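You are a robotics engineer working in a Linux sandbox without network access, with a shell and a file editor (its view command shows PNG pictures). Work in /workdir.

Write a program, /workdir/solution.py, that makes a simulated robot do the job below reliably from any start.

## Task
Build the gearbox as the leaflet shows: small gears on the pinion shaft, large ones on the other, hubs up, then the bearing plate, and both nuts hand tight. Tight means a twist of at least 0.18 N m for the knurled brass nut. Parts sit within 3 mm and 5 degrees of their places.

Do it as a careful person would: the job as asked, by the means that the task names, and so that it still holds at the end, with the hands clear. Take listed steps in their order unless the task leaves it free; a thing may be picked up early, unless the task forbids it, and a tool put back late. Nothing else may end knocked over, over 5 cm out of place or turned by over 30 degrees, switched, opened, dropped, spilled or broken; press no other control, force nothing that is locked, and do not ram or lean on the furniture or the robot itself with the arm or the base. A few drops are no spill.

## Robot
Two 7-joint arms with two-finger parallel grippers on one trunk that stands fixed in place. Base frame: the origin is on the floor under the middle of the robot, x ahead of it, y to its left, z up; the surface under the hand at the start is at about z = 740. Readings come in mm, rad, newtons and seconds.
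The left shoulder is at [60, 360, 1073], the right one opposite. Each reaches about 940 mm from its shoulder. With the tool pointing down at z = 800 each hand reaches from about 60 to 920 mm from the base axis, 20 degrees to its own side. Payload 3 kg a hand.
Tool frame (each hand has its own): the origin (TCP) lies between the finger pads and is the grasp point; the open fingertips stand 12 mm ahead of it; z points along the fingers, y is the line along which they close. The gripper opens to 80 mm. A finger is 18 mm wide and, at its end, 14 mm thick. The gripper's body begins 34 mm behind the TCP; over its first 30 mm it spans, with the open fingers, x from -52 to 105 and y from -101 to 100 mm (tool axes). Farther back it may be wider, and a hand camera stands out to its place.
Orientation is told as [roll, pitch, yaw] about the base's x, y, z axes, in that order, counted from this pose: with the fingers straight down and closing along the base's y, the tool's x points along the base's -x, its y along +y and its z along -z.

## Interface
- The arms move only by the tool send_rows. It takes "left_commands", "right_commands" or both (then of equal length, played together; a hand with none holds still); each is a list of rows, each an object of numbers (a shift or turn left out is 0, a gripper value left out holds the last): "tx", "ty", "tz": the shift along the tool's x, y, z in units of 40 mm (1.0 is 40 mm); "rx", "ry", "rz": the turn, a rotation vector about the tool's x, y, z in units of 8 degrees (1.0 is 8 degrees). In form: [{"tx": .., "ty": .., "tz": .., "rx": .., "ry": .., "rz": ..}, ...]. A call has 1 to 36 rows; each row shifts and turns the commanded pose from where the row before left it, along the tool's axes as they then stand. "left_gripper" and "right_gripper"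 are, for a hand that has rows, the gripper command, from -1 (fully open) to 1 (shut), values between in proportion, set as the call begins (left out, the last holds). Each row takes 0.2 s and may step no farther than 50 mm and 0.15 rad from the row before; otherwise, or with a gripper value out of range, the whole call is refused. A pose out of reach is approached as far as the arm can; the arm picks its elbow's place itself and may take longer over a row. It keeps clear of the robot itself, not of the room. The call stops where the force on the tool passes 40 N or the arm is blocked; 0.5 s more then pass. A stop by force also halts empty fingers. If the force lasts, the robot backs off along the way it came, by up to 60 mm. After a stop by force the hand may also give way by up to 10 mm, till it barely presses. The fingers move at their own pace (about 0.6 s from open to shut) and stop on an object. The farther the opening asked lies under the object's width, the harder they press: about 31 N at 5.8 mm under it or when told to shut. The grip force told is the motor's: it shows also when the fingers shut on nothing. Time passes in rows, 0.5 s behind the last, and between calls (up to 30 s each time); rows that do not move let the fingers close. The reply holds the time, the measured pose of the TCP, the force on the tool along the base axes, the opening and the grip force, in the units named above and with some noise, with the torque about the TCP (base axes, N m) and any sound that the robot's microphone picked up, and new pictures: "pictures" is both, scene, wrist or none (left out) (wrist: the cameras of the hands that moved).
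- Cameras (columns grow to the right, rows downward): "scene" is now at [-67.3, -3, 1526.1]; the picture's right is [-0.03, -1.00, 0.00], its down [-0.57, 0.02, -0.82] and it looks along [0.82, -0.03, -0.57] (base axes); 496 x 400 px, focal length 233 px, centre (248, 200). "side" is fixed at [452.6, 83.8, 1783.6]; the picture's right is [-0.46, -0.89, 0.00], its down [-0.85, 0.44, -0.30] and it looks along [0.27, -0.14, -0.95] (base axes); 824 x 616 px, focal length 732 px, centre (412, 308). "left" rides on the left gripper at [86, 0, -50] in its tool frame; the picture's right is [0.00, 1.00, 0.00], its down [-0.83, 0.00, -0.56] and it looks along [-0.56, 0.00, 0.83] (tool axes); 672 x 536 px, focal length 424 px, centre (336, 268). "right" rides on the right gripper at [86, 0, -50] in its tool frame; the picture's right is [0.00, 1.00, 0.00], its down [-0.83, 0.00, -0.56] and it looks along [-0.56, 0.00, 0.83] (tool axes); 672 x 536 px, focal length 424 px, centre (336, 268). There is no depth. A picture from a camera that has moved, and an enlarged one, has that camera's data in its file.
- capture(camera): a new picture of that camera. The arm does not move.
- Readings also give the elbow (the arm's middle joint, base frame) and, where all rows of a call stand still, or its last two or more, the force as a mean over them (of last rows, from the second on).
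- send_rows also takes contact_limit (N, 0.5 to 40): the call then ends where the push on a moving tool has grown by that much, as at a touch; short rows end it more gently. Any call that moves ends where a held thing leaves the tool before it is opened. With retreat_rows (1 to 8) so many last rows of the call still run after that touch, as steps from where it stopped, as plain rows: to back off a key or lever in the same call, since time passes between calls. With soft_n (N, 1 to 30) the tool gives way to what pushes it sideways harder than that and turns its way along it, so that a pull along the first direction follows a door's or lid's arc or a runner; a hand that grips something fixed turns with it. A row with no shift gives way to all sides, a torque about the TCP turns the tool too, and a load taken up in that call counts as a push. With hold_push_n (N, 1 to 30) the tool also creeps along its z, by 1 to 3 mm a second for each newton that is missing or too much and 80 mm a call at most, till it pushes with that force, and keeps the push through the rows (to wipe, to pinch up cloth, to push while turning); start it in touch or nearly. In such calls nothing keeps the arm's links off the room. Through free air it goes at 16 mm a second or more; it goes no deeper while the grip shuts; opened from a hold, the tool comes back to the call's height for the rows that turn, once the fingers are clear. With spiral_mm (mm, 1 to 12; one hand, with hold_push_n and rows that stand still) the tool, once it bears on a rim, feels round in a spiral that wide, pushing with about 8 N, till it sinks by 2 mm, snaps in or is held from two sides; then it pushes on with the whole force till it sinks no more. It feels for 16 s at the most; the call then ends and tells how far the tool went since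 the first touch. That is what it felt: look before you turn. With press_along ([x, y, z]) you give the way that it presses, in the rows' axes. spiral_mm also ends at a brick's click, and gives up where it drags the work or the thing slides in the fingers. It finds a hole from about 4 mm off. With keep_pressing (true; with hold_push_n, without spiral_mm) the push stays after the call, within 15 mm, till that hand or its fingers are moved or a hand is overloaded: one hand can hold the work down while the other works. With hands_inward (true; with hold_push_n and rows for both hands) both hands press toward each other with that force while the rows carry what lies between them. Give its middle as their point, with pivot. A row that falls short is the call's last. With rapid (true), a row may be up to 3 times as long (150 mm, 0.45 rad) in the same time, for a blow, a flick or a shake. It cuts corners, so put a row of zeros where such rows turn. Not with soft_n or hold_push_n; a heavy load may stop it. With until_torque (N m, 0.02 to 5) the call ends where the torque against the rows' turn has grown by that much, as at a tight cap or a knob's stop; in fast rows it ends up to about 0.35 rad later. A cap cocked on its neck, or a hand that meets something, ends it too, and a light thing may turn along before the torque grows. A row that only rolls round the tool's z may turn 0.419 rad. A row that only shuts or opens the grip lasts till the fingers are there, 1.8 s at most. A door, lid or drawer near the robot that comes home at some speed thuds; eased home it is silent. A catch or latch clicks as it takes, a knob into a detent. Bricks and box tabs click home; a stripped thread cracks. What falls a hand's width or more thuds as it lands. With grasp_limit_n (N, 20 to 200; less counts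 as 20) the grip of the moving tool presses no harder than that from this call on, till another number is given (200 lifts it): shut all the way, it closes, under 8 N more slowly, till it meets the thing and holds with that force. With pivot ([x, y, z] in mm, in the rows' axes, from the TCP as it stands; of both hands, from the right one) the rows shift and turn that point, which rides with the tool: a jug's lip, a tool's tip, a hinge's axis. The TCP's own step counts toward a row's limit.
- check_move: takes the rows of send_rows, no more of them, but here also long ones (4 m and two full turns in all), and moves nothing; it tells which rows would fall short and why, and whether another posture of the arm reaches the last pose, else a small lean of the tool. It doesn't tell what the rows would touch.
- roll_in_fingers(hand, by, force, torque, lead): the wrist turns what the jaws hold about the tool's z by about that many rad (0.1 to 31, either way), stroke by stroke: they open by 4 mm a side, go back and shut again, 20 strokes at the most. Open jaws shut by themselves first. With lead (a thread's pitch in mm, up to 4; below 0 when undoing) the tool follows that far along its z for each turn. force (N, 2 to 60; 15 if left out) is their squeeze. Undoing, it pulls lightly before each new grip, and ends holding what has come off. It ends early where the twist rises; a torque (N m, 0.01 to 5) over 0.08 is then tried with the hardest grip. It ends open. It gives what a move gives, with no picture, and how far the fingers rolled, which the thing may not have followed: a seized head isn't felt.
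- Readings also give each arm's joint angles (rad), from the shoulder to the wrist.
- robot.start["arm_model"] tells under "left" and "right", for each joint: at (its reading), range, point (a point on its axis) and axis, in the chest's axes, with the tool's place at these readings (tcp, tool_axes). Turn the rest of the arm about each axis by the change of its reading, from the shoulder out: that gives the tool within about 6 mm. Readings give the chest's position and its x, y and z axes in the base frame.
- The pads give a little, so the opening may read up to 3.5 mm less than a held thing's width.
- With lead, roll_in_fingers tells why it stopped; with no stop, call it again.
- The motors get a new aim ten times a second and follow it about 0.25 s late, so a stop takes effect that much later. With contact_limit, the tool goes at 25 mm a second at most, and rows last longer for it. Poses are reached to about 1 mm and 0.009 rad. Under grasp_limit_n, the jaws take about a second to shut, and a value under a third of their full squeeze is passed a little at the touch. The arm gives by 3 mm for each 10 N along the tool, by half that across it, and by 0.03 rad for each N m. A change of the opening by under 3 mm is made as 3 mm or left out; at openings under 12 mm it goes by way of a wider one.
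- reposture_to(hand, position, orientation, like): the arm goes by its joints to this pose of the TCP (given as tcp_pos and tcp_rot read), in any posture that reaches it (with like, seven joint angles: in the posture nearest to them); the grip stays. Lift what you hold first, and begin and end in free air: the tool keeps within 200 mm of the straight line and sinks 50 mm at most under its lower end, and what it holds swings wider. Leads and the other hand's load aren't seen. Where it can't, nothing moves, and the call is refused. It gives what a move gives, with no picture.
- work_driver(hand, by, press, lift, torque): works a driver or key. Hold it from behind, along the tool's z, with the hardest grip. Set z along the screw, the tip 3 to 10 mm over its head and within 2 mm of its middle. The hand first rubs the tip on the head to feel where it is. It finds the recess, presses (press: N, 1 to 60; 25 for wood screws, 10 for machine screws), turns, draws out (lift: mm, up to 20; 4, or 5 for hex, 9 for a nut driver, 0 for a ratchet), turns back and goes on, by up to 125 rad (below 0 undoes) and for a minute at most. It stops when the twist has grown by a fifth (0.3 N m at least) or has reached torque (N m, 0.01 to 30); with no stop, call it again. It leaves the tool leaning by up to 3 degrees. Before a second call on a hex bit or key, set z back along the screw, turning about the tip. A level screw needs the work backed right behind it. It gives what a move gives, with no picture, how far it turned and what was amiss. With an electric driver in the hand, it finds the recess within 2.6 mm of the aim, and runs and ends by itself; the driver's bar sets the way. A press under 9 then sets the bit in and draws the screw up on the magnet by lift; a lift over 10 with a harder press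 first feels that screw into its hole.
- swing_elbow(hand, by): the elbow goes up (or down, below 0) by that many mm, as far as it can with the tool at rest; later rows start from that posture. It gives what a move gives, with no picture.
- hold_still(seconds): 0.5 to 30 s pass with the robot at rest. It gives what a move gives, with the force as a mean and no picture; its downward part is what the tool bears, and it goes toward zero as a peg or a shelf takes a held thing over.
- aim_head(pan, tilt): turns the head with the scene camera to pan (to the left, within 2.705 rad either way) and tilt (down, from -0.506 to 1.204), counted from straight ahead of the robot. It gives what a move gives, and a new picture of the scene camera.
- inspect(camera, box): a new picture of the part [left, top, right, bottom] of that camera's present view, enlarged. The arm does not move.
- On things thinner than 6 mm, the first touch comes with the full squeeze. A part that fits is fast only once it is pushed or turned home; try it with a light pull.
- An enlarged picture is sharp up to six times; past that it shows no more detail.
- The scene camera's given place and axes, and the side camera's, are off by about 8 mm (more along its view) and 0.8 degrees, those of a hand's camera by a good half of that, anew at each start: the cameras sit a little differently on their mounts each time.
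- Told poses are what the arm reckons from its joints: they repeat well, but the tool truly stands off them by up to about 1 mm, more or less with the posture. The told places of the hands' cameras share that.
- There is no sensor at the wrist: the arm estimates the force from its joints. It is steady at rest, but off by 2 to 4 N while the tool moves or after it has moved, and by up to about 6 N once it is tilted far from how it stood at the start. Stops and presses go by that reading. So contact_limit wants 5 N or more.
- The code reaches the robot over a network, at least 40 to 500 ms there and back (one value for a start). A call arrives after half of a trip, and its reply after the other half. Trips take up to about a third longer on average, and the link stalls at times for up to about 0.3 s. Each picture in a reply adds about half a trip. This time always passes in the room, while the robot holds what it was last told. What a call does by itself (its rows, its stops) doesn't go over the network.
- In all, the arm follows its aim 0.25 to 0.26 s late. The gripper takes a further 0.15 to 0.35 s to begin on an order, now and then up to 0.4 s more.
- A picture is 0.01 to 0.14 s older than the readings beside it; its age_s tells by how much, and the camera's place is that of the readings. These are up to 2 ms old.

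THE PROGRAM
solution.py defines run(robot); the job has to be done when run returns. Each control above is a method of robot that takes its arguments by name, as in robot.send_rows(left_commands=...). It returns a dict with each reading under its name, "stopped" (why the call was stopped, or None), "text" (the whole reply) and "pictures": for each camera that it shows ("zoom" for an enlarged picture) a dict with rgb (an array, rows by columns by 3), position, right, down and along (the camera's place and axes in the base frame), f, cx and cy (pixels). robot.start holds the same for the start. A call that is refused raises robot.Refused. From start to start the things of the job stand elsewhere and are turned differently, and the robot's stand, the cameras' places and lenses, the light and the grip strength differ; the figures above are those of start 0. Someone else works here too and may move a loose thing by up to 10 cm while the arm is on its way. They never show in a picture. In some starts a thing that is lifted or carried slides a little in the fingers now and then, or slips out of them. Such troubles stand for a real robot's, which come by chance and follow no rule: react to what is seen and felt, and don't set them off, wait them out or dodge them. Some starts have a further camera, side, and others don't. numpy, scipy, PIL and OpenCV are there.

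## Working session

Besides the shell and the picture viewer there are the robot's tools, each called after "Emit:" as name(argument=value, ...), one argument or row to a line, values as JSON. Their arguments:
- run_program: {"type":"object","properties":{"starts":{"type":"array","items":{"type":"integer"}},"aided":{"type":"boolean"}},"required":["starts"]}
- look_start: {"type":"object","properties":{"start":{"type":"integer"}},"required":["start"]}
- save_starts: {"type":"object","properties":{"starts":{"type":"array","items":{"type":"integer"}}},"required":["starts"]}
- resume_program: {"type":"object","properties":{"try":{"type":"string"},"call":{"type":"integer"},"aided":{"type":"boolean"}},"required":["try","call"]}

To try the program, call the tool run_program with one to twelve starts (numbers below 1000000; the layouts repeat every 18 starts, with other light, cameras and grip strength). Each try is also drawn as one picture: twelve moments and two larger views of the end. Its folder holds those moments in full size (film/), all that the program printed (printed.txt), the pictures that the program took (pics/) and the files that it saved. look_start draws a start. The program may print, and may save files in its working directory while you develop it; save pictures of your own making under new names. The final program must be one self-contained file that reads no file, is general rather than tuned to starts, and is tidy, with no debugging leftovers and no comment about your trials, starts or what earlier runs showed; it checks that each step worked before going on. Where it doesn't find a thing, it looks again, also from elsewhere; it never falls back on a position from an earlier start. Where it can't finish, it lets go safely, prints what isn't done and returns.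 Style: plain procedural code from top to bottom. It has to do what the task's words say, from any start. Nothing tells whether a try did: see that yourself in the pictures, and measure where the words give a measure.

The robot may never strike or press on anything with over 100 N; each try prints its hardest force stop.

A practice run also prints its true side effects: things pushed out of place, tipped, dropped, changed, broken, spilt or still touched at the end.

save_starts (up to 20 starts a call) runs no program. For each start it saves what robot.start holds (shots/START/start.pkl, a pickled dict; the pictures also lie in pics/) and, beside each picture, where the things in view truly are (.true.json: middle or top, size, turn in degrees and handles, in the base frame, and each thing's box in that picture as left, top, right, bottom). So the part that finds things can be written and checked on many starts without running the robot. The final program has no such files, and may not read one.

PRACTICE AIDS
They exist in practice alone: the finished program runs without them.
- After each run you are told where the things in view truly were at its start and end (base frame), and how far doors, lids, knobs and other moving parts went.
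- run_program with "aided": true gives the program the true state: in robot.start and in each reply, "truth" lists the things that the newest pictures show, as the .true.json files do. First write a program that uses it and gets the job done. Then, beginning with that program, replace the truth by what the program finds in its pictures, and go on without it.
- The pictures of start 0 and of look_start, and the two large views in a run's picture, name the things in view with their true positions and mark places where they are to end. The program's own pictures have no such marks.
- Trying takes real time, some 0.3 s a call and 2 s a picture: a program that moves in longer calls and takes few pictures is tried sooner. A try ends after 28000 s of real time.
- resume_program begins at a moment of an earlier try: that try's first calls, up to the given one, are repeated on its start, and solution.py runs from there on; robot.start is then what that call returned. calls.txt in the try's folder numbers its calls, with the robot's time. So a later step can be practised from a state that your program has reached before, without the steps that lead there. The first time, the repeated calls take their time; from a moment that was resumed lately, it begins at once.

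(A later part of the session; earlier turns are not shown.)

```bash
cd /workdir && cat src/d_move.py src/e_survey.py
```

```text
# ---------------------------------------------------------------- moving the arms

def command(control, **arguments):
    state['reply'] = getattr(state['robot'], control)(**arguments)
    return state['reply']


def tool_pose(hand):
    angles = state['reply'][hand + '_tcp_rot']
    return np.array(state['reply'][hand + '_tcp_pos'], float), Rotation.from_euler('xyz', angles).as_matrix() @ DOWN_AXES


def opening_of(hand):
    return state['reply'][hand + '_gripper_width']


def shoulder(hand):
    return np.array([60.0, 360.0 * SIDE[hand], 1073.0])


def turn_onto(a, b):
    """The least turn, as a rotation vector, that takes direction a to direction b."""
    axis = np.cross(a, b)
    return axis * np.arctan2(np.linalg.norm(axis), a @ b) / max(np.linalg.norm(axis), 1e-9)


def tool_axes(yaw, pitch=0.0, roll=0.0):
    """Fingers down and turned by yaw; pitch then tips them away from the camera's side, roll sideways."""
    return turned(UP * yaw) @ turned((0, -pitch, 0)) @ turned((roll, 0, 0)) @ DOWN_AXES


def middle_yaw(hand, position):
    """The yaw at which the last joint stands in the middle of its range."""
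    away = position - shoulder(hand)
    return np.arctan2(away[1], away[0]) - SIDE[hand] * np.pi / 4


def yaw_and_lean(hand, pose):
    lean = turn_onto(-UP, pose[1][:, 2])
    yaw = rotvec_of(turned(-lean) @ pose[1] @ DOWN_AXES)[2]
    middle = middle_yaw(hand, pose[0])
    return middle + (yaw - middle + np.pi) % (2 * np.pi) - np.pi, lean


def in_reach(hand, pose):
    wrist = pose[0] - 210 * pose[1][:, 2]
    back = shoulder(hand) - wrist
    wrist = wrist + 88 * unit(back - (back @ pose[1][:, 2]) * pose[1][:, 2])
    yaw = yaw_and_lean(hand, pose)[0]
    return np.linalg.norm(shoulder(hand) - wrist) < 710 and abs(yaw - middle_yaw(hand, pose[0])) < 2.7


def poses_between(hand, start, goal, step):
    (yaw0, lean0), (yaw1, lean1) = yaw_and_lean(hand, start), yaw_and_lean(hand, goal)
    swing = np.hypot(yaw1 - yaw0, np.linalg.norm(lean1 - lean0))
    count = int(max(np.linalg.norm(goal[0] - start[0]) / step, swing / 0.13)) + 1
    return [(start[0] + t * (goal[0] - start[0]),
             turned(lean0 + t * (lean1 - lean0)) @ tool_axes(yaw0 + t * (yaw1 - yaw0)))
            for t in np.arange(1, count + 1) / count]


def rows_along(poses):
    rows = []
    for before, after in zip(poses, poses[1:]):
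        shift, turn = combined(inverted(before), after)
        values = [*(shift / 40), *(np.degrees(rotvec_of(turn)) / 8)]
        rows.append(dict(zip(('tx', 'ty', 'tz', 'rx', 'ry', 'rz'), map(float, values))))
    return rows


def aim_of(hand):
    """The commanded pose, drawn a little towards the measured one so that it cannot drift."""
    measured, aim = tool_pose(hand), state['aim'].get(hand)
    if aim is None:
        return measured
    return aim[0] + 0.3 * (measured[0] - aim[0]), aim[1] @ turned(0.3 * rotvec_of(aim[1].T @ measured[1]))


def send(hand, rows, opening=None, **options):
    if opening is not None:
        options[hand + '_gripper'] = 1 - opening / 40
    reply = command('send_rows', **{hand + '_commands': rows}, **options)
    if reply['stopped']:
        state['aim'][hand] = None
    return reply


def move(hand, *goals, step=40.0, **options):
    """Moves the tool in straight lines through the goals. Gives why it stopped short, or None."""
    poses = [aim_of(hand)]
    for goal in goals:
        poses += poses_between(hand, poses[-1], goal, step)
    rows = rows_along(poses)
    state['aim'][hand] = goals[-1]
    for first in range(0, len(rows), 36):
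        reply = send(hand, rows[first:first + 36], **options)
        if reply['stopped']:
            return reply['stopped']
    if np.linalg.norm(tool_pose(hand)[0] - goals[-1][0]) > 6:
        state['aim'][hand] = None
        return 'fell short'
    return None


def raised(pose, by):
    return pose[0] + by * UP, pose[1]


def feel_down(hand, goal, limit=8.0):
    """Moves slowly to the goal. Tells whether a touch ended the move."""
    return move(hand, goal, step=4.0, contact_limit=limit) is not None


def press(hand, rows, force, **options):
    """Plays the rows while the tool pushes straight down with the force."""
    state['aim'][hand] = None
    return send(hand, rows, hold_push_n=force, press_along=(-UP @ tool_pose(hand)[1]).tolist(), **options)


def set_opening(hand, opening):
    send(hand, [{}], opening)
    return opening_of(hand)


def look(hand):
    reply = send(hand, [{}], pictures='wrist')
    return make_view(reply['pictures'][hand], hand, tool_pose(hand), opening_of(hand))


# ---------------------------------------------------------------- keeping clear of things

def hand_points(opening):
    """Points on the skin of the fingers, the gripper's body, its camera and the wrist, in tool axes."""
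    across = np.linspace(-101, 101, 19)
    fingers = [(x, side * (half + y), z) for side in (-1, 1) for x in (-9.5, 0, 9.5) for half in np.atleast_1d(opening) / 2
               for y, z in ((0, 12), (7, 12), (14, 12), (16, 2), (19, -6), (23, -15), (26, -24))]
    palm = [(x, y, -34) for x in (-20, -10, 0, 10, 20) for y in across]
    body = [(x, y, z) for x in (-25, 25) for y in across for z in (-75, -115, -160)]
    fittings = [(x, y, z) for x, z in ((-52, -42), (-36, -42), (-52, -82), (40, -75), (58, -64), (75, -52),
                                       (93, -47), (111, -56), (111, -85)) for y in (-18, -9, 0, 9, 18)]
    wrist = [point * 48 - z * UP for point in circle(16) for z in (105, 170)]
    return np.array(fingers + palm + body + fittings + wrist, float)


def solids_of(part):
    """Upright prisms that enclose a part, in its own frame: (x, y, half length, half width, rounding, top)."""
    if part['kind'] == 'block':
        return [(0, 0, 64, 32, 4, 24)]
    if part['kind'] == 'plate':
        columns = ([(x, 0, 19, 12) for x in (SPLINED, PINION)]
                   + [(x, 0, 12.5, 10) for x in (STUDS[0], -40, -26, 24, 76, STUDS[1])])
    elif part['kind'] == 'gear':
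        columns = [(0, 0, part['radius'], 9.5), (0, 0, 13, 18)]
    elif part['kind'] == 'shaft':
        columns = [(0, 0, part['radius'], 36), (0, 0, 7.5, part['height'])]
    elif part['kind'] == 'housing':
        columns = [(x, 0, radius, 51) for x, radius in ((-22, 62), (0, 62), (22, 61.5), (45, 58.5), (68, 55),
                                                        (92, 52), (115, 56), (140, 60), (168, 64))]
        columns += [(x, y, 6, 51) for x, y in ((227, 23), (216, -41), (176, 62), (153, -60), (95, -50), (24, 60),
                                               (-43, -57), (-62, 45), (-82, -11))]
        columns += [(x, 0, radius, top) for x in STUDS for radius, top in ((11, POST_TOP), (4, STUD_TOP))]
    else:
        columns = [(0, 0, part['radius'], part['height'])]
    base = [(-47, 0, 15, 85, 2, 22), (164, 0, 15, 85, 2, 22), (73, 0, 95, 0, 63, 32)] if part['kind'] == 'housing' else []
    return base + [(x, y, 0, 0, radius, top) for x, y, radius, top in columns]


def obstacles(but=None):
    """All that stands on the bench, as rows (x, y, cos, sin, half length, half width, rounding, top)."""
    things = [(state['shapes'][name], pose) for name, pose in state['poses'].items() if name != but]
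    things += [(dict(kind=kind), state[kind]) for kind in ('housing', 'block') if kind in state]
    solids = [(x, y, 1, 0, 0, 0, 7, 1050) for x, y in state['leaflet']]
    solids += [(x, y, 1, 0, 0, 0, 3, z) for x, y, z in state['touches']]
    for part, pose in things:
        for x, y, *size, top in solids_of(part):
            point = placed(pose, (x, y, top))
            solids.append((*point[:2], *pose[1][:2, 0], *size, point[2]))
    return np.array(solids, float).reshape(-1, 8)


def clearance(points, solids):
    """How far the points keep from the solids, up to 30; below zero where they cut into one."""
    points = points.reshape(-1, 3)
    middle = points.mean(axis=0)
    reach = np.hypot(*(points - middle)[:, :2].T).max() + solids[:, 4:7].sum(axis=1) + 30
    near = (np.hypot(*(solids[:, :2] - middle[:2]).T) < reach) & (solids[:, 7] > points[:, 2].min() - 30)
    x, y, cos, sin, length, width, rounding, top = solids[near].T
    dx, dy = points[:, :1] - x, points[:, 1:2] - y
    beside = np.hypot((abs(dx * cos + dy * sin) - length).clip(0), (abs(dy * cos - dx * sin) - width).clip(0)) - rounding
    return np.maximum(beside, points[:, 2:] - top).min(initial=30.0)


def footprint(part):
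    """Points on the underside of a part and round its edge, in its own frame."""
    return np.vstack([np.vstack([circle(16) * radius, (0, 0, 0)]) + (x, y, 0) for x, y, _, _, radius, _ in solids_of(part)])


def load_points(hand):
    if hand not in state['held']:
        return np.zeros((0, 3))
    name, hold = state['held'][hand]
    return placed(hold, footprint(state['shapes'][name]))


def travel(hand, goal, **options):
    """Takes the tool to the goal by way of the lowest level at which hand and load pass over everything."""
    start = aim_of(hand)
    body = np.vstack([hand_points(max(opening_of(hand), options.get('opening') or 0)), load_points(hand)])
    solids = obstacles()
    ends = min(clearance(placed(pose, body), solids) for pose in (start, goal))
    lowest = max(start[0][2], goal[0][2])
    for level in np.arange(lowest, max(lowest, 1040) + 16, 15):
        up, over = raised(start, level - start[0][2]), raised(goal, level - goal[0][2])
        if all(clearance(placed(pose, body), solids) > min(18, ends - 1) for pose in poses_between(hand, up, over, 15)):
            break
    goals = [pose for pose, end in ((up, start), (over, goal)) if level > end[0][2] + 1]
    return move(hand, *goals, goal, step=30.0 if hand in state['held'] else 45.0, **options)


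def park(hand):
    travel(hand, (np.array([480.0, 400.0 * SIDE[hand], 1000.0]), tool_axes(0.0)))


def other_hand(hand):
    return 'left' if hand == 'right' else 'right'


def use(hand):
    """Gives one hand the bench to itself."""
    if state.get('working') != hand:
        park(other_hand(hand))
        state['working'] = hand


def look_from(hand, position, yaw=0.0, pitch=0.0):
    """Takes a picture from the position, or from nearer to the shoulder if reach or room ask for that."""
    use(hand)
    stance, solids = (np.array(position, float), tool_axes(yaw, pitch)), obstacles()
    for _ in range(20):
        if in_reach(hand, stance) and clearance(placed(stance, hand_points(80)), solids) > 10:
            break
        stance = stance[0] + 10 * unit(shoulder(hand) - stance[0]), stance[1]
    travel(hand, stance, opening=80)
    return look(hand)


# ---------------------------------------------------------------- getting to know the bench

def find_housing():
    for x, y, pitch in ((640, -30, 0.0), (590, -30, -0.1), (680, -150, 0.0), (660, 90, 0.0), (720, -50, 0.0)):
        view = look_from('right', (x, y, 1040), pitch=pitch)
        pose = spot_housing(view)
        if pose is not None:
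            state['housing'] = pose
            return
    raise RuntimeError('the housing is not to be found')


def adjust_mount(views):
    """Fits the camera's mount and the housing's place to the bearings' seal rings in all views."""
    hand, drift = views[0]['hand'], np.zeros(9)
    freedom = 4, 4, 9, 0.008, 0.008, 0.008, *((10, 10, 0.1) if hand == 'right' else (1, 1, 0.005))
    housing = state['housing']
    for span in (None, None, 1.5, 1.0):
        slopes, misses = [], []
        for view in views:
            camera = camera_of(view)
            guess = housing
            if span is None:
                box = housing[0][0] - 90, housing[0][0] + 90, housing[0][1] - 90, housing[0][1] + 90
                poses = [flat_pose(x, y, TABLE, yaw) for x, y, yaw in seal_pairs(view, box, TABLE + BEARING_TOP)]
                guess = min(poses, key=lambda pose: gap(pose[0], housing[0]), default=housing)
            points, planes, miss = seen_edges(view, HOUSING, guess, span or 2.0)
            moved = placed(housing, placed(inverted(guess), points))
            misses.append(miss + ((moved - points) * planes).sum(axis=1))
            slopes.append(np.hstack([-planes @ camera[1], -np.cross(moved - camera[0], planes) @ camera[1],
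                                     planes[:, :2], np.cross(moved - housing[0], planes)[:, 2:]]))
        slopes, misses = np.vstack(slopes), np.concatenate(misses)
        change = robust_step(slopes, misses, freedom, drift, (span or 8.0) / 4)
        drift += change
        state['mount'][hand] = drift[:6].copy()
        housing = housing[0] + (change[6], change[7], 0), turned(UP * change[8]) @ housing[1]
    return housing, (abs(np.nan_to_num(misses + slopes @ change, nan=9.0)) < 0.4).mean()


def calibrate(hand):
    """Looks at the bearings from several sides to learn how the hand's camera sits and what it takes for grey."""
    seats = placed(state['housing'], (PINION / 2, 0, 0))
    inward = unit((shoulder(hand) - seats) * (1, 1, 0))
    middle = seats + (0 if hand == 'right' else 55) * inward
    views = [look_from(hand, middle + offset, yaw) for offset, yaw in (
        ((-60, 40, 290), 0.0), ((-60, -50 if hand == 'right' else 0, 290), 0.0), ((-10, 0, 190), 0.9 * SIDE[hand]),
        ((-10, 0, 190), -0.3 * SIDE[hand]), ((-10, 0, 190), -1.3 * SIDE[hand]))]
    housing, agree = adjust_mount(views)
    log('calibrate', hand, state['mount'][hand], housing[0], agree)
    if agree < 0.6:
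        raise RuntimeError(f'the {hand} camera does not show the bearings plainly')
    if hand == 'right':
        state['housing'] = housing
    steel = placed(housing, np.vstack([circle(40) * 17 + (x, 0, BEARING_TOP) for x in (SPLINED, PINION)]))
    pixels = [project(view, steel).round().astype(int).clip(0, np.array(view['rgb'].shape[1::-1]) - 1) for view in views]
    grey = np.median(np.vstack([view['rgb'][p[:, 1], p[:, 0]] for view, p in zip(views, pixels)]), axis=0)
    state['gains'][hand] = grey.mean() / grey
    for view in views[:2]:
        develop(view)
    return views[:2]


def loose_parts():
    return [name for name in PARTS if name not in state['fitted'] and all(name != n for n, _ in state['held'].values())]


def forget_round(point, distance):
    """Forgets where the loose parts near a point lie, so that they are looked for anew."""
    for name in loose_parts():
        if name in state['poses'] and PARTS[name]['kind'] != 'shaft' and gap(state['poses'][name][0], point) < distance:
            del state['poses'][name]


def note_parts(view, sought=None):
    """Brings the places of the loose parts that a view shows up to date."""
    poses, free = state['poses'], loose_parts()
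    for name, shape, pose in spot_loose_parts(view, sought):
        if name == 'nut':
            nuts = [nut for nut in free if PARTS[nut]['kind'] == 'nut']
            name = min(nuts, key=lambda nut: gap(poses[nut][0], pose[0]) if nut in poses else 15, default=None)
        if name in free:
            forget_round(pose[0], 20)
            poses[name], state['shapes'][name] = pose, shape
            free.remove(name)


# Stances (position, yaw, pitch) from which the bench is looked over.
SURVEY = {
    'right': [((600, -290, 1040), 0.0, -0.1), ((560, -60, 1000), 0.0, -0.1)],
    'left': [((590, 290, 1040), 0.0, -0.1), ((790, 210, 1000), -1.2, 0.0), ((770, 250, 1000), 0.0, 0.0)],
}
WIDER_SURVEY = {
    'right': [((620, -420, 980), 0.0, -0.3), ((780, -400, 980), 0.0, -0.1), ((780, -290, 980), 1.2, -0.1),
              ((560, -200, 960), 0.0, -0.3), ((640, -150, 980), 1.2, -0.1), ((760, -100, 1000), 0.0, -0.1)],
    'left': [((580, 100, 960), 0.0, -0.3), ((640, 400, 980), 0.0, -0.3), ((780, 380, 980), 0.0, -0.1),
             ((660, 120, 980), -1.2, -0.1), ((780, 120, 980), 0.0, 0.0)],
}


def find_shafts(views):
    """Finds the shafts in their block, from two near views of each patch of red that may be the pinion's band."""
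    red_gear = state['poses'].get('large red gear')
    for band in [band for view in views if view['hand'] == 'right' for band in spot_red_bands(view)]:
        if red_gear is not None and gap(band, red_gear[0]) < 55:
            continue
        sides = [look_from('right', band + (-70, y, 200), yaw, 0.1) for y, yaw in ((-130, 0.55), (20, -0.35))]
        pinion = standing_shaft(sides, PARTS['pinion shaft'], spots_around(band, 0, 14))
        if pinion is None:
            continue
        found = {'pinion shaft': pinion}
        if 'splined shaft' not in state['fitted']:
            splined = standing_shaft(sides, PARTS['splined shaft'], spots_around(pinion[0], BLOCK_PITCH - 3, BLOCK_PITCH + 3))
            if splined is None:
                continue
            found['splined shaft'] = splined
            middle, along = (pinion[0] + splined[0]) / 2, pinion[0] - splined[0]
            state['block'] = flat_pose(middle[0], middle[1], TABLE, np.arctan2(along[1], along[0]))
        state['poses'].update(found)
        state['sockets'].update({name: pose[0] for name, pose in found.items()})
        state['block views'] = sides
        return


def learn_bench():
    find_housing()
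    views = []
    for hand in ('right', 'left'):
        views += calibrate(hand)
        for stance in SURVEY[hand]:
            views.append(look_from(hand, *stance))
            note_parts(views[-1])
    state['leaflet'] = spot_leaflet(views)
    find_shafts(views)
```

```bash
cd /workdir && cat src/f_hold.py
```

```text
# ---------------------------------------------------------------- picking up and putting down

PLAY = dict(gear=(0.4, 0.4, 1.5, 0.01, 0.01, 1e-5), nut=(0.15, 0.15, 1.5, 0.005, 0.005, 1e-5),
            plate=(1.0, 1.0, 2.0, 0.05, 0.05, 0.03))  # likely shifts and turns of a part in the fingers


def grip_point(part, height=0.0):
    return np.array([PINION / 2 if part['kind'] == 'plate' else 0.0, 0.0, height])


def grasp_pose(part, pose, axes, opening, aside=0.0):
    """The tool's pose that puts the fingertips on both sides of the part or, if they are shut, on its top.

    aside: how far from the middle of the pads the part then is.
    """
    if part['kind'] == 'shaft':
        return placed(pose, grip_point(part, part['height'] - 17)), axes
    slope = axes[2, 0]
    tip = axes @ (np.clip(aside - 10 * slope, -5, 5), 0, 12)
    lowest = 12 * axes[2, 2] - 9.5 * abs(slope) - 12 * abs(axes[2, 1])
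    middle = placed(pose, grip_point(part, part['tips'] if opening else part['height']))
    return middle - (tip[0], tip[1], lowest), axes


def in_sight(part, pose, tool, solids):
    """Tells whether the tool's camera sees the middle of the part's top steeply enough, and past the solids."""
    tops, eyes = placed(pose, circle(4) * 6 + grip_point(part, part['height'])), placed(tool, [CAMERA] * 4)
    return unit(eyes - tops)[0, 2] > 0.42 and clearance(np.linspace(tops, eyes, 25), solids) > 0


def plan_grasp(hand, name, pose, way):
    """The best grasp of a part at the pose, or None. way: 'fitting', 'any' or, with shut fingers, 'on top'."""
    part, solids = state['shapes'][name], obstacles(but=name)
    yaws = middle_yaw(hand, pose[0]) + np.arange(-2.6, 2.61, 0.1)
    if part['kind'] == 'plate' and way != 'on top':
        yaws = yaw_of(pose) + np.array([0, np.pi])
    pitches = (0.0,) if way == 'fitting' and part['kind'] != 'shaft' else np.array([0, 1, -1, 2, -2, 3, -3, 4, -4]) * 0.15
    rolls, asides = ((0.0, 0.06, -0.06, 0.12, -0.12), (0.0, 4.0, -4.0)) if way == 'any' else ((0.0,), (0.0,))
    liked = -SIDE[hand] * 0.8 if way == 'fitting' and part['kind'] != 'shaft' else 0.0
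    least, best = 1.5 if way == 'on top' else 4.0, None
    for opening, narrow in ((0.0, 0),) if way == 'on top' else ((part['grip'] + 18, 0), (part['grip'] + 10, 2)):
        opening = min(opening, 80.0)
        body = hand_points((opening, min(part['grip'], opening)))
        for aside, pitch, roll, yaw in itertools.product(asides, pitches, rolls, yaws):
            ideal = 10 - narrow - abs(aside) - 16 * abs(pitch) - 40 * abs(roll) - 0.7 * abs(yaw - liked)
            if best is not None and ideal <= best['merit']:
                continue
            grasp = tool_axes(yaw, pitch, roll), opening, aside
            tool = grasp_pose(part, pose, *grasp)
            room = clearance(placed(tool, body), solids) if in_reach(hand, tool) else 0
            if room > least:
                blind = not in_sight(part, pose, raised(tool, 70), solids)
                merit = ideal - max(10 - room, 0) - 2 * max(6 - room, 0) - 8 * blind
                if not (blind and way == 'fitting') and (best is None or merit > best['merit']):
                    best = dict(hand=hand, merit=merit, room=room, grasp=grasp, opening=opening)
    return best


def either_hand(name, pose, way):
    plans = [plan_grasp(hand, name, pose, way) for hand in SIDE]
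    return max(filter(None, plans), key=lambda plan: plan['merit'], default=None)


def sight(hand, name):
    """Looks at a part from where the hand is and brings its pose up to date, or forgets it if it does not show."""
    part, view, pose = state['shapes'][name], look(hand), state['poses'].pop(name)
    if part['kind'] == 'shaft':
        pose = standing_shaft([view] + state['block views'], part, spots_around(pose[0], 0, 3))
        if pose is not None and fit([view], part, pose, [1e-3] * 6, spans=(1.0,))[1] > 0.3:
            state['poses'][name] = pose
        return
    if PARTS[name]['kind'] == 'nut':
        part, pose, agree = fit_nut(view, pose)
    else:
        pose, agree = fit([view], part, pose, on_level(part))
    log('  sight', name, part['kind'], pose[0], agree)
    if agree > 0.55:
        state['poses'][name], state['shapes'][name] = pose, part
    else:
        keep(view, 'unseen')
        note_parts(view, name)


def note_touch(hand):
    """Marks the way of the fingertips as blocked, so that the next grasp goes another way."""
    log('  touch', tool_pose(hand)[0], state['reply'][hand + '_ft_force'])
    state['touches'] += list(placed(tool_pose(hand), [(0, side * (opening_of(hand) / 2 + 7), 12) for side in (-1, 1)]))


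def come_down_to(name, plan):
    """Lowers the fingers to a part, with two looks on the way. Tells whether they are there."""
    part, hand = state['shapes'][name], plan['hand']

    def over(height):
        return raised(grasp_pose(part, state['poses'][name], *plan['grasp']), height)

    use(hand)
    log('come down', hand, name, over(0)[0], yaw_and_lean(hand, over(0)), 'room', plan['room'], plan['grasp'][1:])
    planned = state['poses'][name]
    for height in (70, 40 if part['kind'] == 'shaft' else 22):
        stopped = travel(hand, over(height), opening=plan['opening']) if height == 70 else feel_down(hand, over(height))
        if in_sight(part, planned, tool_pose(hand), obstacles(but=name)):
            sight(hand, name)
        as_planned = name in state['poses'] and gap(state['poses'][name][0], planned[0]) < 3
        if stopped and as_planned:
            note_touch(hand)
        if stopped or not as_planned or state['shapes'][name]['kind'] != part['kind']:
            log('  again', height, stopped)
            return False
    if feel_down(hand, over(0 if plan['opening'] else 2)) and tool_pose(hand)[0][2] > over(3)[0][2]:
        note_touch(hand)
        return False
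    return True


def lift_clear(hand):
    move(hand, raised(tool_pose(hand), 60))


def check_hold(hand):
    """Looks how the part sits in the fingers. Gives how far it has slid down, or None if it has left them."""
    name, hold = state['held'][hand]
    part, view = state['shapes'][name], look(hand)
    if opening_of(hand) < part['grip'] - 4:
        del state['held'][hand]
        log('LOST', name, tool_pose(hand)[0], [t for t in truth_all() or [] if name.split()[1] in t[0] or 'nut' in name and 'brass' in t[0]])
        return None
    if part['kind'] not in PLAY:
        log('  hold', name, hold[0], truth_hold(hand, name))
        return 0.0
    expected = combined(view['tool'], hold)
    pose, agree = max((fit([view], part, raised(expected, -slide), PLAY[part['kind']], (view['tool'][0], np.eye(3)),
                           (2.0, 1.2, 1.0)) for slide in (0.0, 2.5, 5.0, 7.5)), key=lambda found: found[1])
    log('  hold', name, combined(inverted(view['tool']), pose)[0], 'was', hold[0], agree, opening_of(hand), truth_hold(hand, name))
    keep(view, 'hold', agree < 0.6 or abs(expected[0][2] - pose[0][2]) > 2)
    if agree < 0.45:
        return np.inf
    state['held'][hand] = name, combined(inverted(view['tool']), pose)
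    return expected[0][2] - pose[0][2]


def pick(name, plan):
    """Tries to take a part from where it was last seen. Tells whether the hand now holds it well."""
    part, hand = state['shapes'][name], plan['hand']
    there = come_down_to(name, plan)
    if there and abs(set_opening(hand, 0) - part['grip']) < 2.5:
        hold = combined(inverted(tool_pose(hand)), state['poses'].pop(name))
        hold[0][1] -= placed(hold, grip_point(part, part['height'] - 5))[1]
        state['held'][hand], state['touches'] = (name, hold), []
        move(hand, raised(aim_of(hand), 35 if part['kind'] == 'shaft' else 25), step=10.0)
        slid = check_hold(hand)
        if slid is not None and slid > 2.5:
            put_down(hand)
        return hand in state['held']
    if there:
        log('  width', opening_of(hand))
        set_opening(hand, plan['opening'])
        del state['poses'][name]
    lift_clear(hand)
    return False


def way_out(name, plan):
    """The shift that takes a hemmed-in part most directly away from its neighbours, to where it can be taken."""
    part, pose, solids = state['shapes'][name], state['poses'][name], obstacles(but=name)
    tool = grasp_pose(part, pose, *plan['grasp'])
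    bodies = placed(tool, hand_points(0)), placed(pose, footprint(part))
    ways = []
    for shift in np.vstack([circle(16) * distance for distance in (45, 70, 100)]):
        rooms = np.array([[clearance(body + t * shift, solids) for t in np.linspace(0, 1, 12)] for body in bodies])
        free = (rooms.min(axis=1) > np.minimum(rooms[:, 0] - 0.5, 3)).all()
        if free and pose[0][0] + shift[0] > BENCH[0] + 35 and in_reach(plan['hand'], (tool[0] + shift, tool[1])):
            ways.append((rooms.clip(0, 20).mean() - 0.08 * np.linalg.norm(shift), shift))
    for _, shift in sorted(ways, key=lambda way: -way[0]):
        grasps = [either_hand(name, (pose[0] + t * shift, pose[1]), 'any') for t in (0.75, 1.0)]
        if all(grasp is not None and grasp['room'] > 6 for grasp in grasps):
            return shift
    return None


def drag_clear(name):
    """Draws a part that no hand can take to a freer place, with shut fingers pressed on its top."""
    pose = state['poses'][name]
    plan = either_hand(name, pose, 'on top')
    shift = plan and way_out(name, plan)
    log('drag', name, shift)
    if shift is None:
        forget_round(pose[0], 80)
        state['touches'] = []
        return
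    hand = plan['hand']
    if come_down_to(name, plan):
        start = aim_of(hand)
        rows = rows_along([start] + poses_between(hand, start, (start[0] + shift, start[1]), 4.0))
        press(hand, [{}] * 6 + rows, 8.0, contact_limit=25.0)
        log('  dragged', tool_pose(hand)[0] - start[0], state['reply']['stopped'])
        state['poses'][name], state['touches'] = (pose[0] + (tool_pose(hand)[0] - start[0]) * (1, 1, 0), pose[1]), []
    lift_clear(hand)


def tool_for(hand, position, yaw):
    """The tool's pose that stands the held part upright at the position, with the tool at about this yaw."""
    hold = state['held'][hand][1]
    axes = tool_axes(yaw)
    axes = turned(turn_onto(axes @ hold[1][:, 2], UP)) @ axes
    return position - axes @ hold[0], axes


def underside(hand):
    return combined(tool_pose(hand), state['held'][hand][1])[0][2]


def let_go(hand, spare):
    name, hold = state['held'].pop(hand)
    state['poses'][name] = combined(tool_pose(hand), hold)
    set_opening(hand, min(state['shapes'][name]['grip'] + spare, 80.0))


def free_spot(hand, shunned):
    """A place and yaw on the bench where the held part has room, within the right hand's upright reach."""
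    name, hold = state['held'][hand]
    part, solids, here = state['shapes'][name], obstacles(), tool_pose(hand)
    yaws = yaw_and_lean(hand, here)[0] + np.array([0, 0.5, -0.5, 1.0, -1.0, 1.57, -1.57])
    places = []
    for spot in level_grid(TABLE, (BENCH[0] + 40, 720, -400, 240), 10.0).reshape(-1, 3):
        if gap(spot, shoulder('right')) < 760 and all(gap(spot, other) > 60 for other in shunned):
            room = clearance(spot + circle(16) * part['radius'], solids)
            places += [(room - 0.02 * gap(spot, here[0]) - 3 * abs(yaw - yaws[0]), spot, yaw) for yaw in yaws if room > 8]
    for _, spot, yaw in sorted(places, key=lambda place: -place[0]):
        tool = tool_for(hand, spot, yaw)
        body = np.vstack([hand_points(45), load_points(hand)])
        if in_reach(hand, tool) and clearance(placed(tool, body), solids) > 8:
            if plan_grasp('right', name, combined(tool, hold), 'fitting') is not None:
                return spot, yaw
    raise RuntimeError(f'there is no room on the bench for the {name}')


def carry(hand, goal):
    """Takes the held part to the goal. Gives what check_hold gives there."""
    stopped = travel(hand, goal)
    slid = check_hold(hand)
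    if stopped and slid is not None:
        raise RuntimeError(f'the {state["held"][hand][0]} met something on its way')
    return slid


def put_down(hand):
    """Sets the held part down on a free spot of the bench, or a shaft back into its block."""
    name, shunned = state['held'][hand][0], []
    shaft = PARTS[name]['kind'] == 'shaft'
    for _ in range(4):
        spot, yaw = (state['sockets'][name], 0.0) if shaft else free_spot(hand, shunned)
        log('put down', name, spot, yaw)
        if carry(hand, tool_for(hand, spot + (35 if shaft else 26) * UP, yaw)) is None:
            return
        feel_down(hand, tool_for(hand, spot, yaw), 6.0)
        if hand in state['held'] and underside(hand) < spot[2] + 8:
            let_go(hand, 16.0)
            state['poses'][name] = flat_pose(*spot, yaw_of(state['poses'][name]))
            lift_clear(hand)
            return
        shunned.append(spot)
        move(hand, raised(tool_pose(hand), 30))
    raise RuntimeError(f'the {name} cannot be set down')


def turn_over(giver):
    """Passes an upturned part to the other hand, which takes it from the opposite side and so has it upright."""
    taker, name = other_hand(giver), state['held'][giver][0]
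    part, middle = PARTS[name], np.array([610.0, 0.0, 875.0])
    opening, base = min(part['grip'] + 20, 80.0), flat_pose(0, 0, -part['height'] / 2)
    upright = {giver: tool_for(giver, base[0], np.pi / 4), taker: grasp_pose(part, base, tool_axes(np.pi / 4), opening)}
    meeting = {hand: (middle, turned((-SIDE[hand] * np.pi / 2, 0, 0))) for hand in SIDE}  # the tools face each other

    def level(hand, back):
        return combined(meeting[hand], raised(upright[hand], back))

    def waiting(hand):
        return middle + (0, 200 * SIDE[hand], 0), tool_axes(np.pi / 4)

    log('turn over', name, giver)
    if carry(giver, waiting(giver)) is None:
        return
    travel(taker, waiting(taker), opening=opening)
    stopped = move(giver, level(giver, 100), level(giver, 0))
    if check_hold(giver) is not None and not stopped and not move(taker, level(taker, 120), level(taker, 30)):
        feel_down(taker, level(taker, 0), 7.0)
        log('  meeting', [(tool_pose(hand)[0], state['reply'][hand + '_ft_force']) for hand in SIDE], state['reply']['stopped'])
        if abs(set_opening(taker, 0) - part['grip']) < 2.5:
            let_go(giver, 20.0)
            del state['poses'][name]
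            state['held'][taker] = name, combined(inverted(upright[taker]), base)
            state['shapes'][name] = part
        else:
            set_opening(taker, opening)
        log('  passed', [(opening_of(hand), state['reply'][hand + '_ft_force']) for hand in SIDE])
    state['working'] = holder = taker if taker in state['held'] else giver
    for hand in (other_hand(holder), holder):
        move(hand, level(hand, 100), waiting(hand))
    park(other_hand(holder))


def search(name):
    """Looks for a part: round the hand that was after it, then over the whole bench."""
    hand = state['working']
    (x, y, _), yaw = tool_pose(hand)[0], yaw_and_lean(hand, tool_pose(hand))[0]
    stances = [(hand, ((x, y, 950), turn, -0.3)) for turn in (yaw, -0.8 * SIDE[hand])]
    stances += [(side, stance) for side in sorted(SIDE, key=lambda side: side != hand)
                for stance in SURVEY[side] + WIDER_SURVEY[side]]
    for side, stance in stances:
        view = look_from(side, *stance)
        note_parts(view, name)
        if PARTS[name]['kind'] == 'shaft' and side == 'right':
            find_shafts([view])
        log('search', name, side, stance, name in state['poses'])
        if name in state['poses']:
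            return
        keep(view, 'search')
    raise RuntimeError(f'the {name} is not to be found')


def fetch(name):
    """Gets a part into the right hand, in a grasp that suits its fitting; if need be it is first moved for that."""
    for _ in range(12):
        if name not in state['poses']:
            search(name)
        pose = state['poses'][name]
        upright = state['shapes'][name]['kind'] == PARTS[name]['kind']
        plan = plan_grasp('right', name, pose, 'fitting') if upright else None
        if plan is not None:
            if pick(name, plan):
                return
        elif PARTS[name]['kind'] == 'shaft':
            raise RuntimeError(f'the right hand cannot get at the {name}')
        else:
            plan = either_hand(name, pose, 'any')
            if plan is None:
                drag_clear(name)
            elif pick(name, plan):
                if not upright:
                    turn_over(plan['hand'])
                for hand in list(state['held']):
                    put_down(hand)
    raise RuntimeError(f'the {name} could not be taken')
```

```bash
cd /workdir && cat src/g_fit.py
```

```text
# ---------------------------------------------------------------- fitting

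TIGHT = 0.18  # N m


def seat_of(name):
    x, height = PARTS[name]['seat']
    return combined(state['housing'], flat_pose(x, 0, height))


def housing_yaw():
    return yaw_of(state['housing'])


def shaft_top(x):
    return max(TABLE + part['seat'][1] + part['height'] for part in PARTS.values()
               if part['kind'] == 'shaft' and part['seat'][0] == x)


def entry_height(part):
    """The height of the part's underside where it first meets what it goes onto or into."""
    if part['kind'] == 'shaft':
        return TABLE + BEARING_TOP
    return TABLE + STUD_TOP if part['kind'] == 'nut' else shaft_top(part['seat'][0])


def thread_on(name):
    """Lowers the held part onto its shaft or stud, or into its bearing. Tells whether it went."""
    part, seat, entry = PARTS[name], seat_of(name), entry_height(PARTS[name])
    yaw = housing_yaw() - (np.pi / 2 if part['kind'] == 'shaft' else 0)

    def at(z):
        position = np.array([seat[0][0], seat[0][1], z])
        if part['kind'] == 'plate':
            return combined((position, seat[1]), inverted(state['held']['right'][1]))
        return tool_for('right', position, yaw)

    if carry('right', at(entry + 15)) in (None, np.inf):
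        return False
    move('right', at(entry + 6), step=10.0)
    lowest = seat[0][2] - 3
    if part['kind'] != 'shaft':
        lowest = max(lowest, shaft_top(SPLINED) - 31 - at(0)[0][2])  # the palm stays over the shafts' tops
    enough = entry - dict(shaft=7, gear=20, plate=22, nut=5)[part['kind']]
    goal = at(lowest)
    for width in (0, 3, 5):
        if width:
            press('right', [{}] * 3, 8.0, spiral_mm=width)
            log('  spiral', underside('right'), tool_pose('right')[0], state['reply']['stopped'], state['reply']['text'][-300:])
            goal = raised(tool_pose('right'), lowest - underside('right'))
        feel_down('right', goal, 6.0 if part['kind'] == 'nut' else 8.0)
        log('inserted', name, bool(state['reply']['stopped']), underside('right'), 'seat', seat[0][2], 'entry', entry, state['reply']['right_ft_force'], truth_hold('right', name))
        if opening_of('right') < part['grip'] - 4 or underside('right') < enough:
            return True
    move('right', raised(tool_pose('right'), entry + 15 - underside('right')), step=10.0)
    return False


def twist_nut(tool, torque):
    """Gives a nut one stroke with the hardest grip. Tells whether the twist rose to the torque."""
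    move('right', tool)
    set_opening('right', 0)
    stopped = send('right', [dict(rz=0.5)] * 24, until_torque=torque)['stopped']
    log('  twist', torque, stopped and stopped[:60], state['reply']['right_finger_force'], tool_pose('right')[0], truth_now('brass'))
    state['aim']['right'] = None
    set_opening('right', 40)
    return stopped is not None


def tighten(name, over):
    """Runs down a nut that stands this far over its seat. Tells whether it came tight."""

    def tool():
        return raised((seat_of(name)[0], tool_axes(housing_yaw())), max(over, 0) + 19)  # the tips clear the plate

    if gap(tool()[0], tool_pose('right')[0]) > 6:
        travel('right', raised(tool(), 25), opening=40)
    for _ in range(10):
        feel_down('right', tool())
        state['aim']['right'] = None
        reply = command('roll_in_fingers', hand='right', by=31, force=15, torque=0.08, lead=THREAD_PITCH)
        log('  roll', over, reply['stopped'], reply.get('fingers rolled'), tool_pose('right')[0], reply['stopped'] and truth_now('brass'))
        over -= reply['fingers rolled'] * THREAD_PITCH / (2 * np.pi)
        if (reply['stopped'] or over < -1) and twist_nut(tool(), TIGHT + 0.06):
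            twist_nut(tool(), 2.5 * TIGHT)  # on to where the pads slip, or the nut has had enough
            return True
    return False


def touch_top(point):
    """Feels down onto a point with shut fingers. Gives how much higher the touch came."""
    tool = point + 12 * UP, tool_axes(0.0)
    travel('right', raised(tool, 25), opening=0)
    feel_down('right', raised(tool, -8), 10.0)
    over = tool_pose('right')[0][2] - tool[0][2]
    move('right', raised(tool, 30))
    return over


def height_over_seat(name):
    """How far over its seat the part is, or None if it is not on that place."""
    part, seat = PARTS[name], seat_of(name)
    if part['kind'] == 'shaft':
        over = touch_top(placed(seat, (0, 0, part['height'])))
        log('  top', over)
        return over if over > -4 else None
    fits = []
    for offset, yaw in (((-45, 0, 205), 0.0), ((-40, -35, 225), 0.6), ((-40, 35, 225), -0.6)):
        view = look_from('right', seat[0] * (1, 1, 0) + TABLE * UP + offset, yaw, 0.1)
        for height in np.arange(0, entry_height(part) - seat[0][2] + 2, 3.0):
            pose, agree = fit([view], part, raised(seat, height), (0.5, 0.5, 2, 0.02, 0.02, 1e-5), spans=(1.5, 1.0))
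            fits.append((agree, pose[0][2] - seat[0][2]))
        agree, over = max(fits)
        log('  seated', name, agree, over, truth_of(name))
        if agree > 0.45 and abs(over) < 2.5:
            break
        keep(view, 'seated')
    return over if agree > 0.45 else None


def rock_shaft(x):
    """Turns a shaft to and fro by its top, so that the gears on it find their way down."""
    top = placed(state['housing'], (x, 0, shaft_top(x) - TABLE + 4))
    travel('right', (top + 30 * UP, tool_axes(housing_yaw())), opening=40)
    feel_down('right', (top, tool_axes(housing_yaw())))
    set_opening('right', 0)
    for turn in (-0.5, 0.4, 0.0):
        move('right', (top, tool_axes(housing_yaw() + turn)), until_torque=0.3)
    set_opening('right', 40)


def fit_part(name):
    """Tries to bring a part to its seat. Tells whether it sits there."""
    part, seat = PARTS[name], seat_of(name)
    fetch(name)
    if not thread_on(name):
        if 'right' in state['held']:
            put_down('right')
        return False
    over = min(underside('right') - seat[0][2], 10)
    let_go('right', 12.0)
    state['poses'][name] = seat
    for _ in range(4):
        tight = part['kind'] != 'nut' or tighten(name, over)
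        lift_clear('right')
        over = height_over_seat(name)
        if over is None:
            del state['poses'][name]
            return False
        if tight and abs(over) < 2.5:
            return True
        if part['kind'] == 'gear':
            rock_shaft(part['seat'][0])
        elif part['kind'] == 'plate':
            touch_top(placed(seat, grip_point(part, part['height'] + over)))
    raise RuntimeError(f'the {name} does not go home')


def hands_clear():
    for hand in list(state['held']):
        put_down(hand)
    for hand in SIDE:
        park(hand)


def run(robot):
    state.update(robot=robot, reply=robot.start, aim={}, held={}, poses={}, shapes=dict(PARTS), fitted=[],
                 leaflet=[], touches=[], sockets={},
                 mount={hand: np.zeros(6) for hand in SIDE}, gains={hand: np.ones(3) for hand in SIDE})
    try:
        learn_bench()
        log('poses', {name: pose[0] for name, pose in state['poses'].items()})
        for name in PARTS:
            if not any(fit_part(name) for _ in range(6)):
                raise RuntimeError(f'the {name} could not be fitted')
            state['fitted'].append(name)
    except (RuntimeError, robot.Refused) as why:
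        log('FAILED', why, truth_all())
        print(f'Stopped, as {why}. Not fitted:', ', '.join(name for name in PARTS if name not in state['fitted']))
    try:
        hands_clear()
    except (RuntimeError, robot.Refused) as why:
        print(f'The hands are not clear, as {why}.')
```

```bash
cd /workdir && ls && cat src/z_debug.py build.sh mk.sh ev.sh clean.py sub.py x0.py x3.py x4.py rp.py off.py t25.py
```

```text
best_027.py
build.sh
cal.pkl
cal0.py
cal1.py
cal2.py
clean.py
d0.npy
ev.sh
geo.py
h18.py
holds.py
hv.py
lib0.py
lib1.py
list_truth.py
mk.sh
mont.py
off.py
pics
pk2png.py
prof0.py
prof1.py
prof2.py
rp.py
runs
shots
solution.py
src
src_014
src_019
src_027
start0
sub.py
t1.py
t10.py
t11.py
t12.py
t13.py
t14.py
t15.py
t16.py
t17.py
t18.py
t19.py
t2.py
t20.py
t21.py
t22.py
t23.py
t24.py
t25.py
t3.py
t4.py
t5.py
t6.py
t7.py
t8.py
t9.py
x0.py
x1.py
x2.py
x3.py
x4.py
x5.py


# ---- debugging aids (development only)
import pickle as _pk
_f = open('log.txt', 'w')
_j = open('joints.txt', 'w')
_n = [0]
def _fmt(a):
    if isinstance(a, np.ndarray): return '[' + ' '.join(_fmt(v) for v in a) + ']'
    if isinstance(a, (float, np.floating)): return f'{a:.1f}' if abs(a) > 20 else f'{a:.2f}' if abs(a) > 1 else f'{a:.3f}'
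    if isinstance(a, (tuple, list)): return '(' + ' '.join(_fmt(v) for v in a) + ')'
    if isinstance(a, dict): return '{' + ', '.join(f'{k}: {_fmt(v)}' for k, v in a.items()) + '}'
    return str(a)
def log(*a):
    print(f"{state['reply'].get('time_s', 0):.0f} #{_n[0]}", *map(_fmt, a), file=_f, flush=True)
_command = command
def command(control, **arguments):
    _n[0] += 1
    reply = _command(control, **arguments)
    print(_n[0], control, *[_fmt(np.array(reply[h + k])) for h in ('right', 'left') for k in ('_tcp_pos', '_tcp_rot', '_joint angles', '_elbow')], reply.get('stopped'), file=_j, flush=True)
    if reply.get('stopped') and 'contact_limit' not in arguments: log('   STOP', control, reply['stopped'][:150], [reply[h + '_tcp_pos'] for h in SIDE])
    for l in reply['text'].split('\n'):
        if 'sound' in l.lower() or 'heard' in l.lower(): log('   SOUND', l[:150])
    return reply
def truth_of(name):
    key = name.replace(' gear', '').replace('first ', '').replace('second ', '')
    return [(t['centre'], t['yaw'], t['tilt']) for t in state['reply'].get('truth') or [] if key in t['name']]
def truth_all():
    try:
        _n[0] += 1
        r = state['robot'].capture(camera='scene')
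    except Exception: return None
    return [(t['name'][:14], t['centre'], t['tilt']) for t in r.get('truth') or []]
def truth_hold(hand, name):
    T = [(placed(inverted(tool_pose(hand)), c), t) for c, y, t in truth_of(name)]
    return ('TRUE', [(c, t) for c, t in T if np.linalg.norm(c) < 90])
def keep(view, tag, when=True):
    if not when: return
    d = {k: v for k, v in view.items() if k != 'maps'}
    d['rgb'] = cv2.imencode('.png', view['rgb'])[1]
    d.update(mount=dict(state['mount']), gains=dict(state['gains']), housing=state.get('housing'), held=dict(state['held']), poses=dict(state['poses']), truth=state['reply'].get('truth'), fitted=list(state['fitted']))
    _pk.dump(d, open(f'v{_n[0]:04d}_{tag}.pkl', 'wb'))
def truth_now(key):
    try:
        _n[0] += 1
        r = state['robot'].capture(camera='right')
    except Exception: return None
    return [(t['centre'], t['yaw']) for t in r.get('truth') or [] if key in t['name'] and t['centre'][2] > 800]
cd /workdir && cat src/[a-g]_*.py src/z_debug.py > solution.py && python -c "import ast;ast.parse(open('solution.py').read())" && wc -l solution.py
#!/bin/sh
# build the library plus a test file that defines its own run()
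cd /workdir && cat src/[a-g]_*.py src/z_debug.py $1 > solution.py
#!/bin/sh
# notable events of a run
for f in runs/$1*/log.txt; do echo "== $f"; grep -E "STOP|LOST|FAILED|again|spiral|drag|width|search|SOUND|upset|turn over|stand up" $f | grep -v "torque asked" | cut -c1-${2:-170} | sed 's/; the commanded pose is now the measured one//; s/send_rows stopped in//' | head -${3:-14}; done
# builds the final file: the sources without their debugging lines
import glob,ast,re
out=[]
for f in sorted(glob.glob('/workdir/src/[a-g]_*.py')):
    out+=[l for l in open(f).read().rstrip('\n').split('\n') if not re.match(r'\s*(log|keep)\(',l)]
s='\n'.join(out)+'\n'
ast.parse(s)
assert 'truth' not in s and 'keep(' not in s
open('/workdir/solution.py','w').write(s)
print(len(out),'lines; longest',max(map(len,out)))
def sub(p, pairs):
    s=open(p).read()
    for a,b in pairs:
        assert a in s, (p,a)
        s=s.replace(a,b)
    open(p,'w').write(s)
def between(p,a,b,new):
    s=open(p).read();i=s.index(a);j=s.index(b,i) if b else len(s)
    open(p,'w').write(s[:i]+new+s[j:])

def begin(robot, pk=None):
    state.update(robot=robot, reply=robot.start, aim={}, held={}, poses={}, shapes=dict(PARTS), fitted=[], leaflet=[], touches=[], sockets={},
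                 mount={hand: np.zeros(6) for hand in SIDE}, gains={hand: np.ones(3) for hand in SIDE}, housing=flat_pose(760,-94,740,np.pi/2), working='right')

# test: where do parts come to rest when they leave the fingers near the housing
_fit_part = fit_part
_rng = np.random.default_rng()
def fit_part(name):
    part = PARTS[name]
    if part['kind'] == 'shaft': return _fit_part(name)
    try: fetch(name)
    except RuntimeError as why:
        log('SKIP', why); return True
    seat = seat_of(name)
    goal = tool_for('right', np.array([seat[0][0], seat[0][1], entry_height(part) + 15]), housing_yaw())
    up = raised(tool_pose('right'), goal[0][2] + 3 - tool_pose('right')[0][2])
    path = poses_between('right', up, goal, 30.0)
    k = int(_rng.integers(max(len(path) - 7, 1), len(path) + 2))
    move('right', up, *path[:k], step=31.0)
    if 'right' in state['held']: del state['held']['right']
    here = tool_pose('right')[0]
    move('right', *(path[k:k + 4] or [goal]), step=31.0, opening=part['grip'] + 5)
    send('right', [{}] * 8)
    park('right')
    key = name.replace(' gear', '').replace('first ', '').replace('second ', '')
    seen = {}
    for cam in ('scene', 'side'):
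        try:
            for t in state['robot'].capture(camera=cam)['truth']:
                if key in t['name']: seen[tuple(t['centre'])] = t['tilt']
        except Exception: pass
    log('DROP', name, here, 'k', k - len(path), seen)
    for c, tilt in seen.items():
        state['poses'][name] = flat_pose(c[0], c[1], c[2] - part['height'] / 2)
    return True
def run(robot):
    print([l for l in robot.start['text'].split('\n') if l.startswith(('right_tcp_p', 'left_tcp_p', 'right_ft_f', 'left_ft_f', 'stop'))])
exec(open('/workdir/off.py').read())
import json,re
_CAMAX=np.array([[0,1,0],[-0.83,0,-0.56],[-0.56,0,0.83]],float).T
def setup(run):
    state['mount']={};state['gains']={h:np.ones(3) for h in SIDE}
    for l in open(run+'/log.txt'):
        m=re.search(r'calibrate (\w+) \[(.*?)\] \[(.*?)\]',l)
        if m:
            state['mount'][m[1]]=np.array(m[2].split(),float)
            if m[1]=='right': state['housing']=flat_pose(*np.array(m[3].split(),float),np.pi/2)
def rview(f,opening=80):
    j=json.load(open(f.replace('.png','.json')));hand='left' if 'left' in os.path.basename(f) else 'right'
    p=dict(j);p['rgb']=np.array(Image.open(f).convert('RGB'))
    A=np.array([p['right'],p['down'],p['along']],float).T
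    T=turned(rotvec_of(A@np.linalg.inv(_CAMAX)));tool=(np.array(p['position'])-T@np.array(CAMERA),T)
    return make_view(p,hand,tool,opening)
def set_gains(run,hand):
    fs=sorted(glob.glob(run+f'/pics/0[0-4]*_{hand}.png'))[1:]
    vs=[rview(f) for f in (fs[1:6] if hand=='right' else fs[:5])]
    steel=placed(state['housing'],np.vstack([circle(40)*17+(x,0,BEARING_TOP) for x in (SPLINED,PINION)]))
    px=[project(v,steel).round().astype(int).clip(0,np.array(v['rgb'].shape[1::-1])-1) for v in vs]
    g=np.median(np.vstack([v['rgb'][p[:,1],p[:,0]] for v,p in zip(vs,px)]),axis=0);state['gains'][hand]=g.mean()/g
def open_run(run):
    setup(run);set_gains(run,'right');set_gains(run,'left')
import pickle,glob,numpy as np,time
for f in ('a_head','b_see'): exec(open(f'/workdir/src/{f}.py').read())
import os
if os.path.exists('/workdir/src/c_find.py'): exec(open('/workdir/src/c_find.py').read())
from PIL import Image
def load(f): return pickle.load(open(f,'rb'))
state["shapes"]=dict(PARTS)
cal=load('/workdir/cal.pkl')
STARTS=(1,2,3,4,5,6,7,13)
def use(s):
    state['mount']={h:cal[s,h][0] for h in SIDE};state['gains']={h:(cal[s,h][3].mean()/cal[s,h][3]).astype(np.float32) for h in SIDE}
    state['housing']=flat_pose(760,-94.2,740,np.pi/2)
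def vw(f):
    p=load(f);v=make_view(p,p['hand'],p['tcp'],p['w']);v['truth']={t['name'].replace(' marked',''):t for t in p['truth']};return v
def kv(f):
    d=load(f);state.update(mount=d['mount'],gains=d['gains'],housing=d['housing']);d['rgb']=cv2.imdecode(d['rgb'],1);develop(d);return d
def overlay(v,part,pose,half=110,sc=2,span=1.5,centre=None):
    c=project(v,placed(pose,[0,0,part.get('height',0)/2]) if centre is None else centre)
    M=np.array([[-sc,0,sc*(half+c[0])],[0,-sc,sc*(half+c[1])]],float)
    im=cv2.warpAffine(v['rgb'],M,(2*half*sc,2*half*sc),flags=cv2.INTER_CUBIC)
    P,N,m=seen_edges(v,part,pose,span)
    for p,n,e in zip(P,N,m):
        a=M@np.r_[project(v,p),1];cv2.circle(im,tuple(a.round().astype(int)),1,(0,255,255),-1)
        if np.isfinite(e): b=M@np.r_[project(v,p-n*e),1];cv2.circle(im,tuple(b.round().astype(int)),1,(255,0,255),-1)
    return im
def sheet(ims,cols):
    ims=ims+[ims[0]*0]*(-len(ims)%cols)
    Image.fromarray(np.vstack([np.hstack(ims[i:i+cols]) for i in range(0,len(ims),cols)])).save('/workdir/pics/a.png')
exec(open('/workdir/rp.py').read())
exec(open('/workdir/src/d_move.py').read())
log=print
run='runs/031_start112';open_run(run)
state.update(poses={},leaflet=[],touches=[],held={},fitted=[],block=flat_pose(853,-263,740,np.radians(-117)))
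exec(open('/workdir/src/e_survey.py').read())
vs=[rview(run+f'/pics/{n}_right.png') for n in ('088','090','093')]
for v in vs: note_parts(v)
print(state['poses'].keys())
for v in vs: print(spot_strangers(v))
t=time.time();part=PARTS['pinion shaft']
x=fit_silhouette(vs,part,spot_strangers(vs[0])[0]);print(time.time()-t)
ims=[]
for v in vs:
    m=silhouette(v,placed(slanted_pose(part,*x),rims_of(part)))
    im=v['rgb'].copy();im[(cv2.dilate(m,np.ones((3,3),np.uint8))>m)]=(255,0,255)
    c=project(v,x[:3]).astype(int)
    st=np.dstack([(v['maps']['strange']*120+128).astype(np.uint8)]*3)
    ims+=[cv2.resize(a[c[1]-100:c[1]+100,c[0]-100:c[0]+100],(400,400)) for a in (im,st)]
sheet(ims[0::2]+ims[1::2],3)
```

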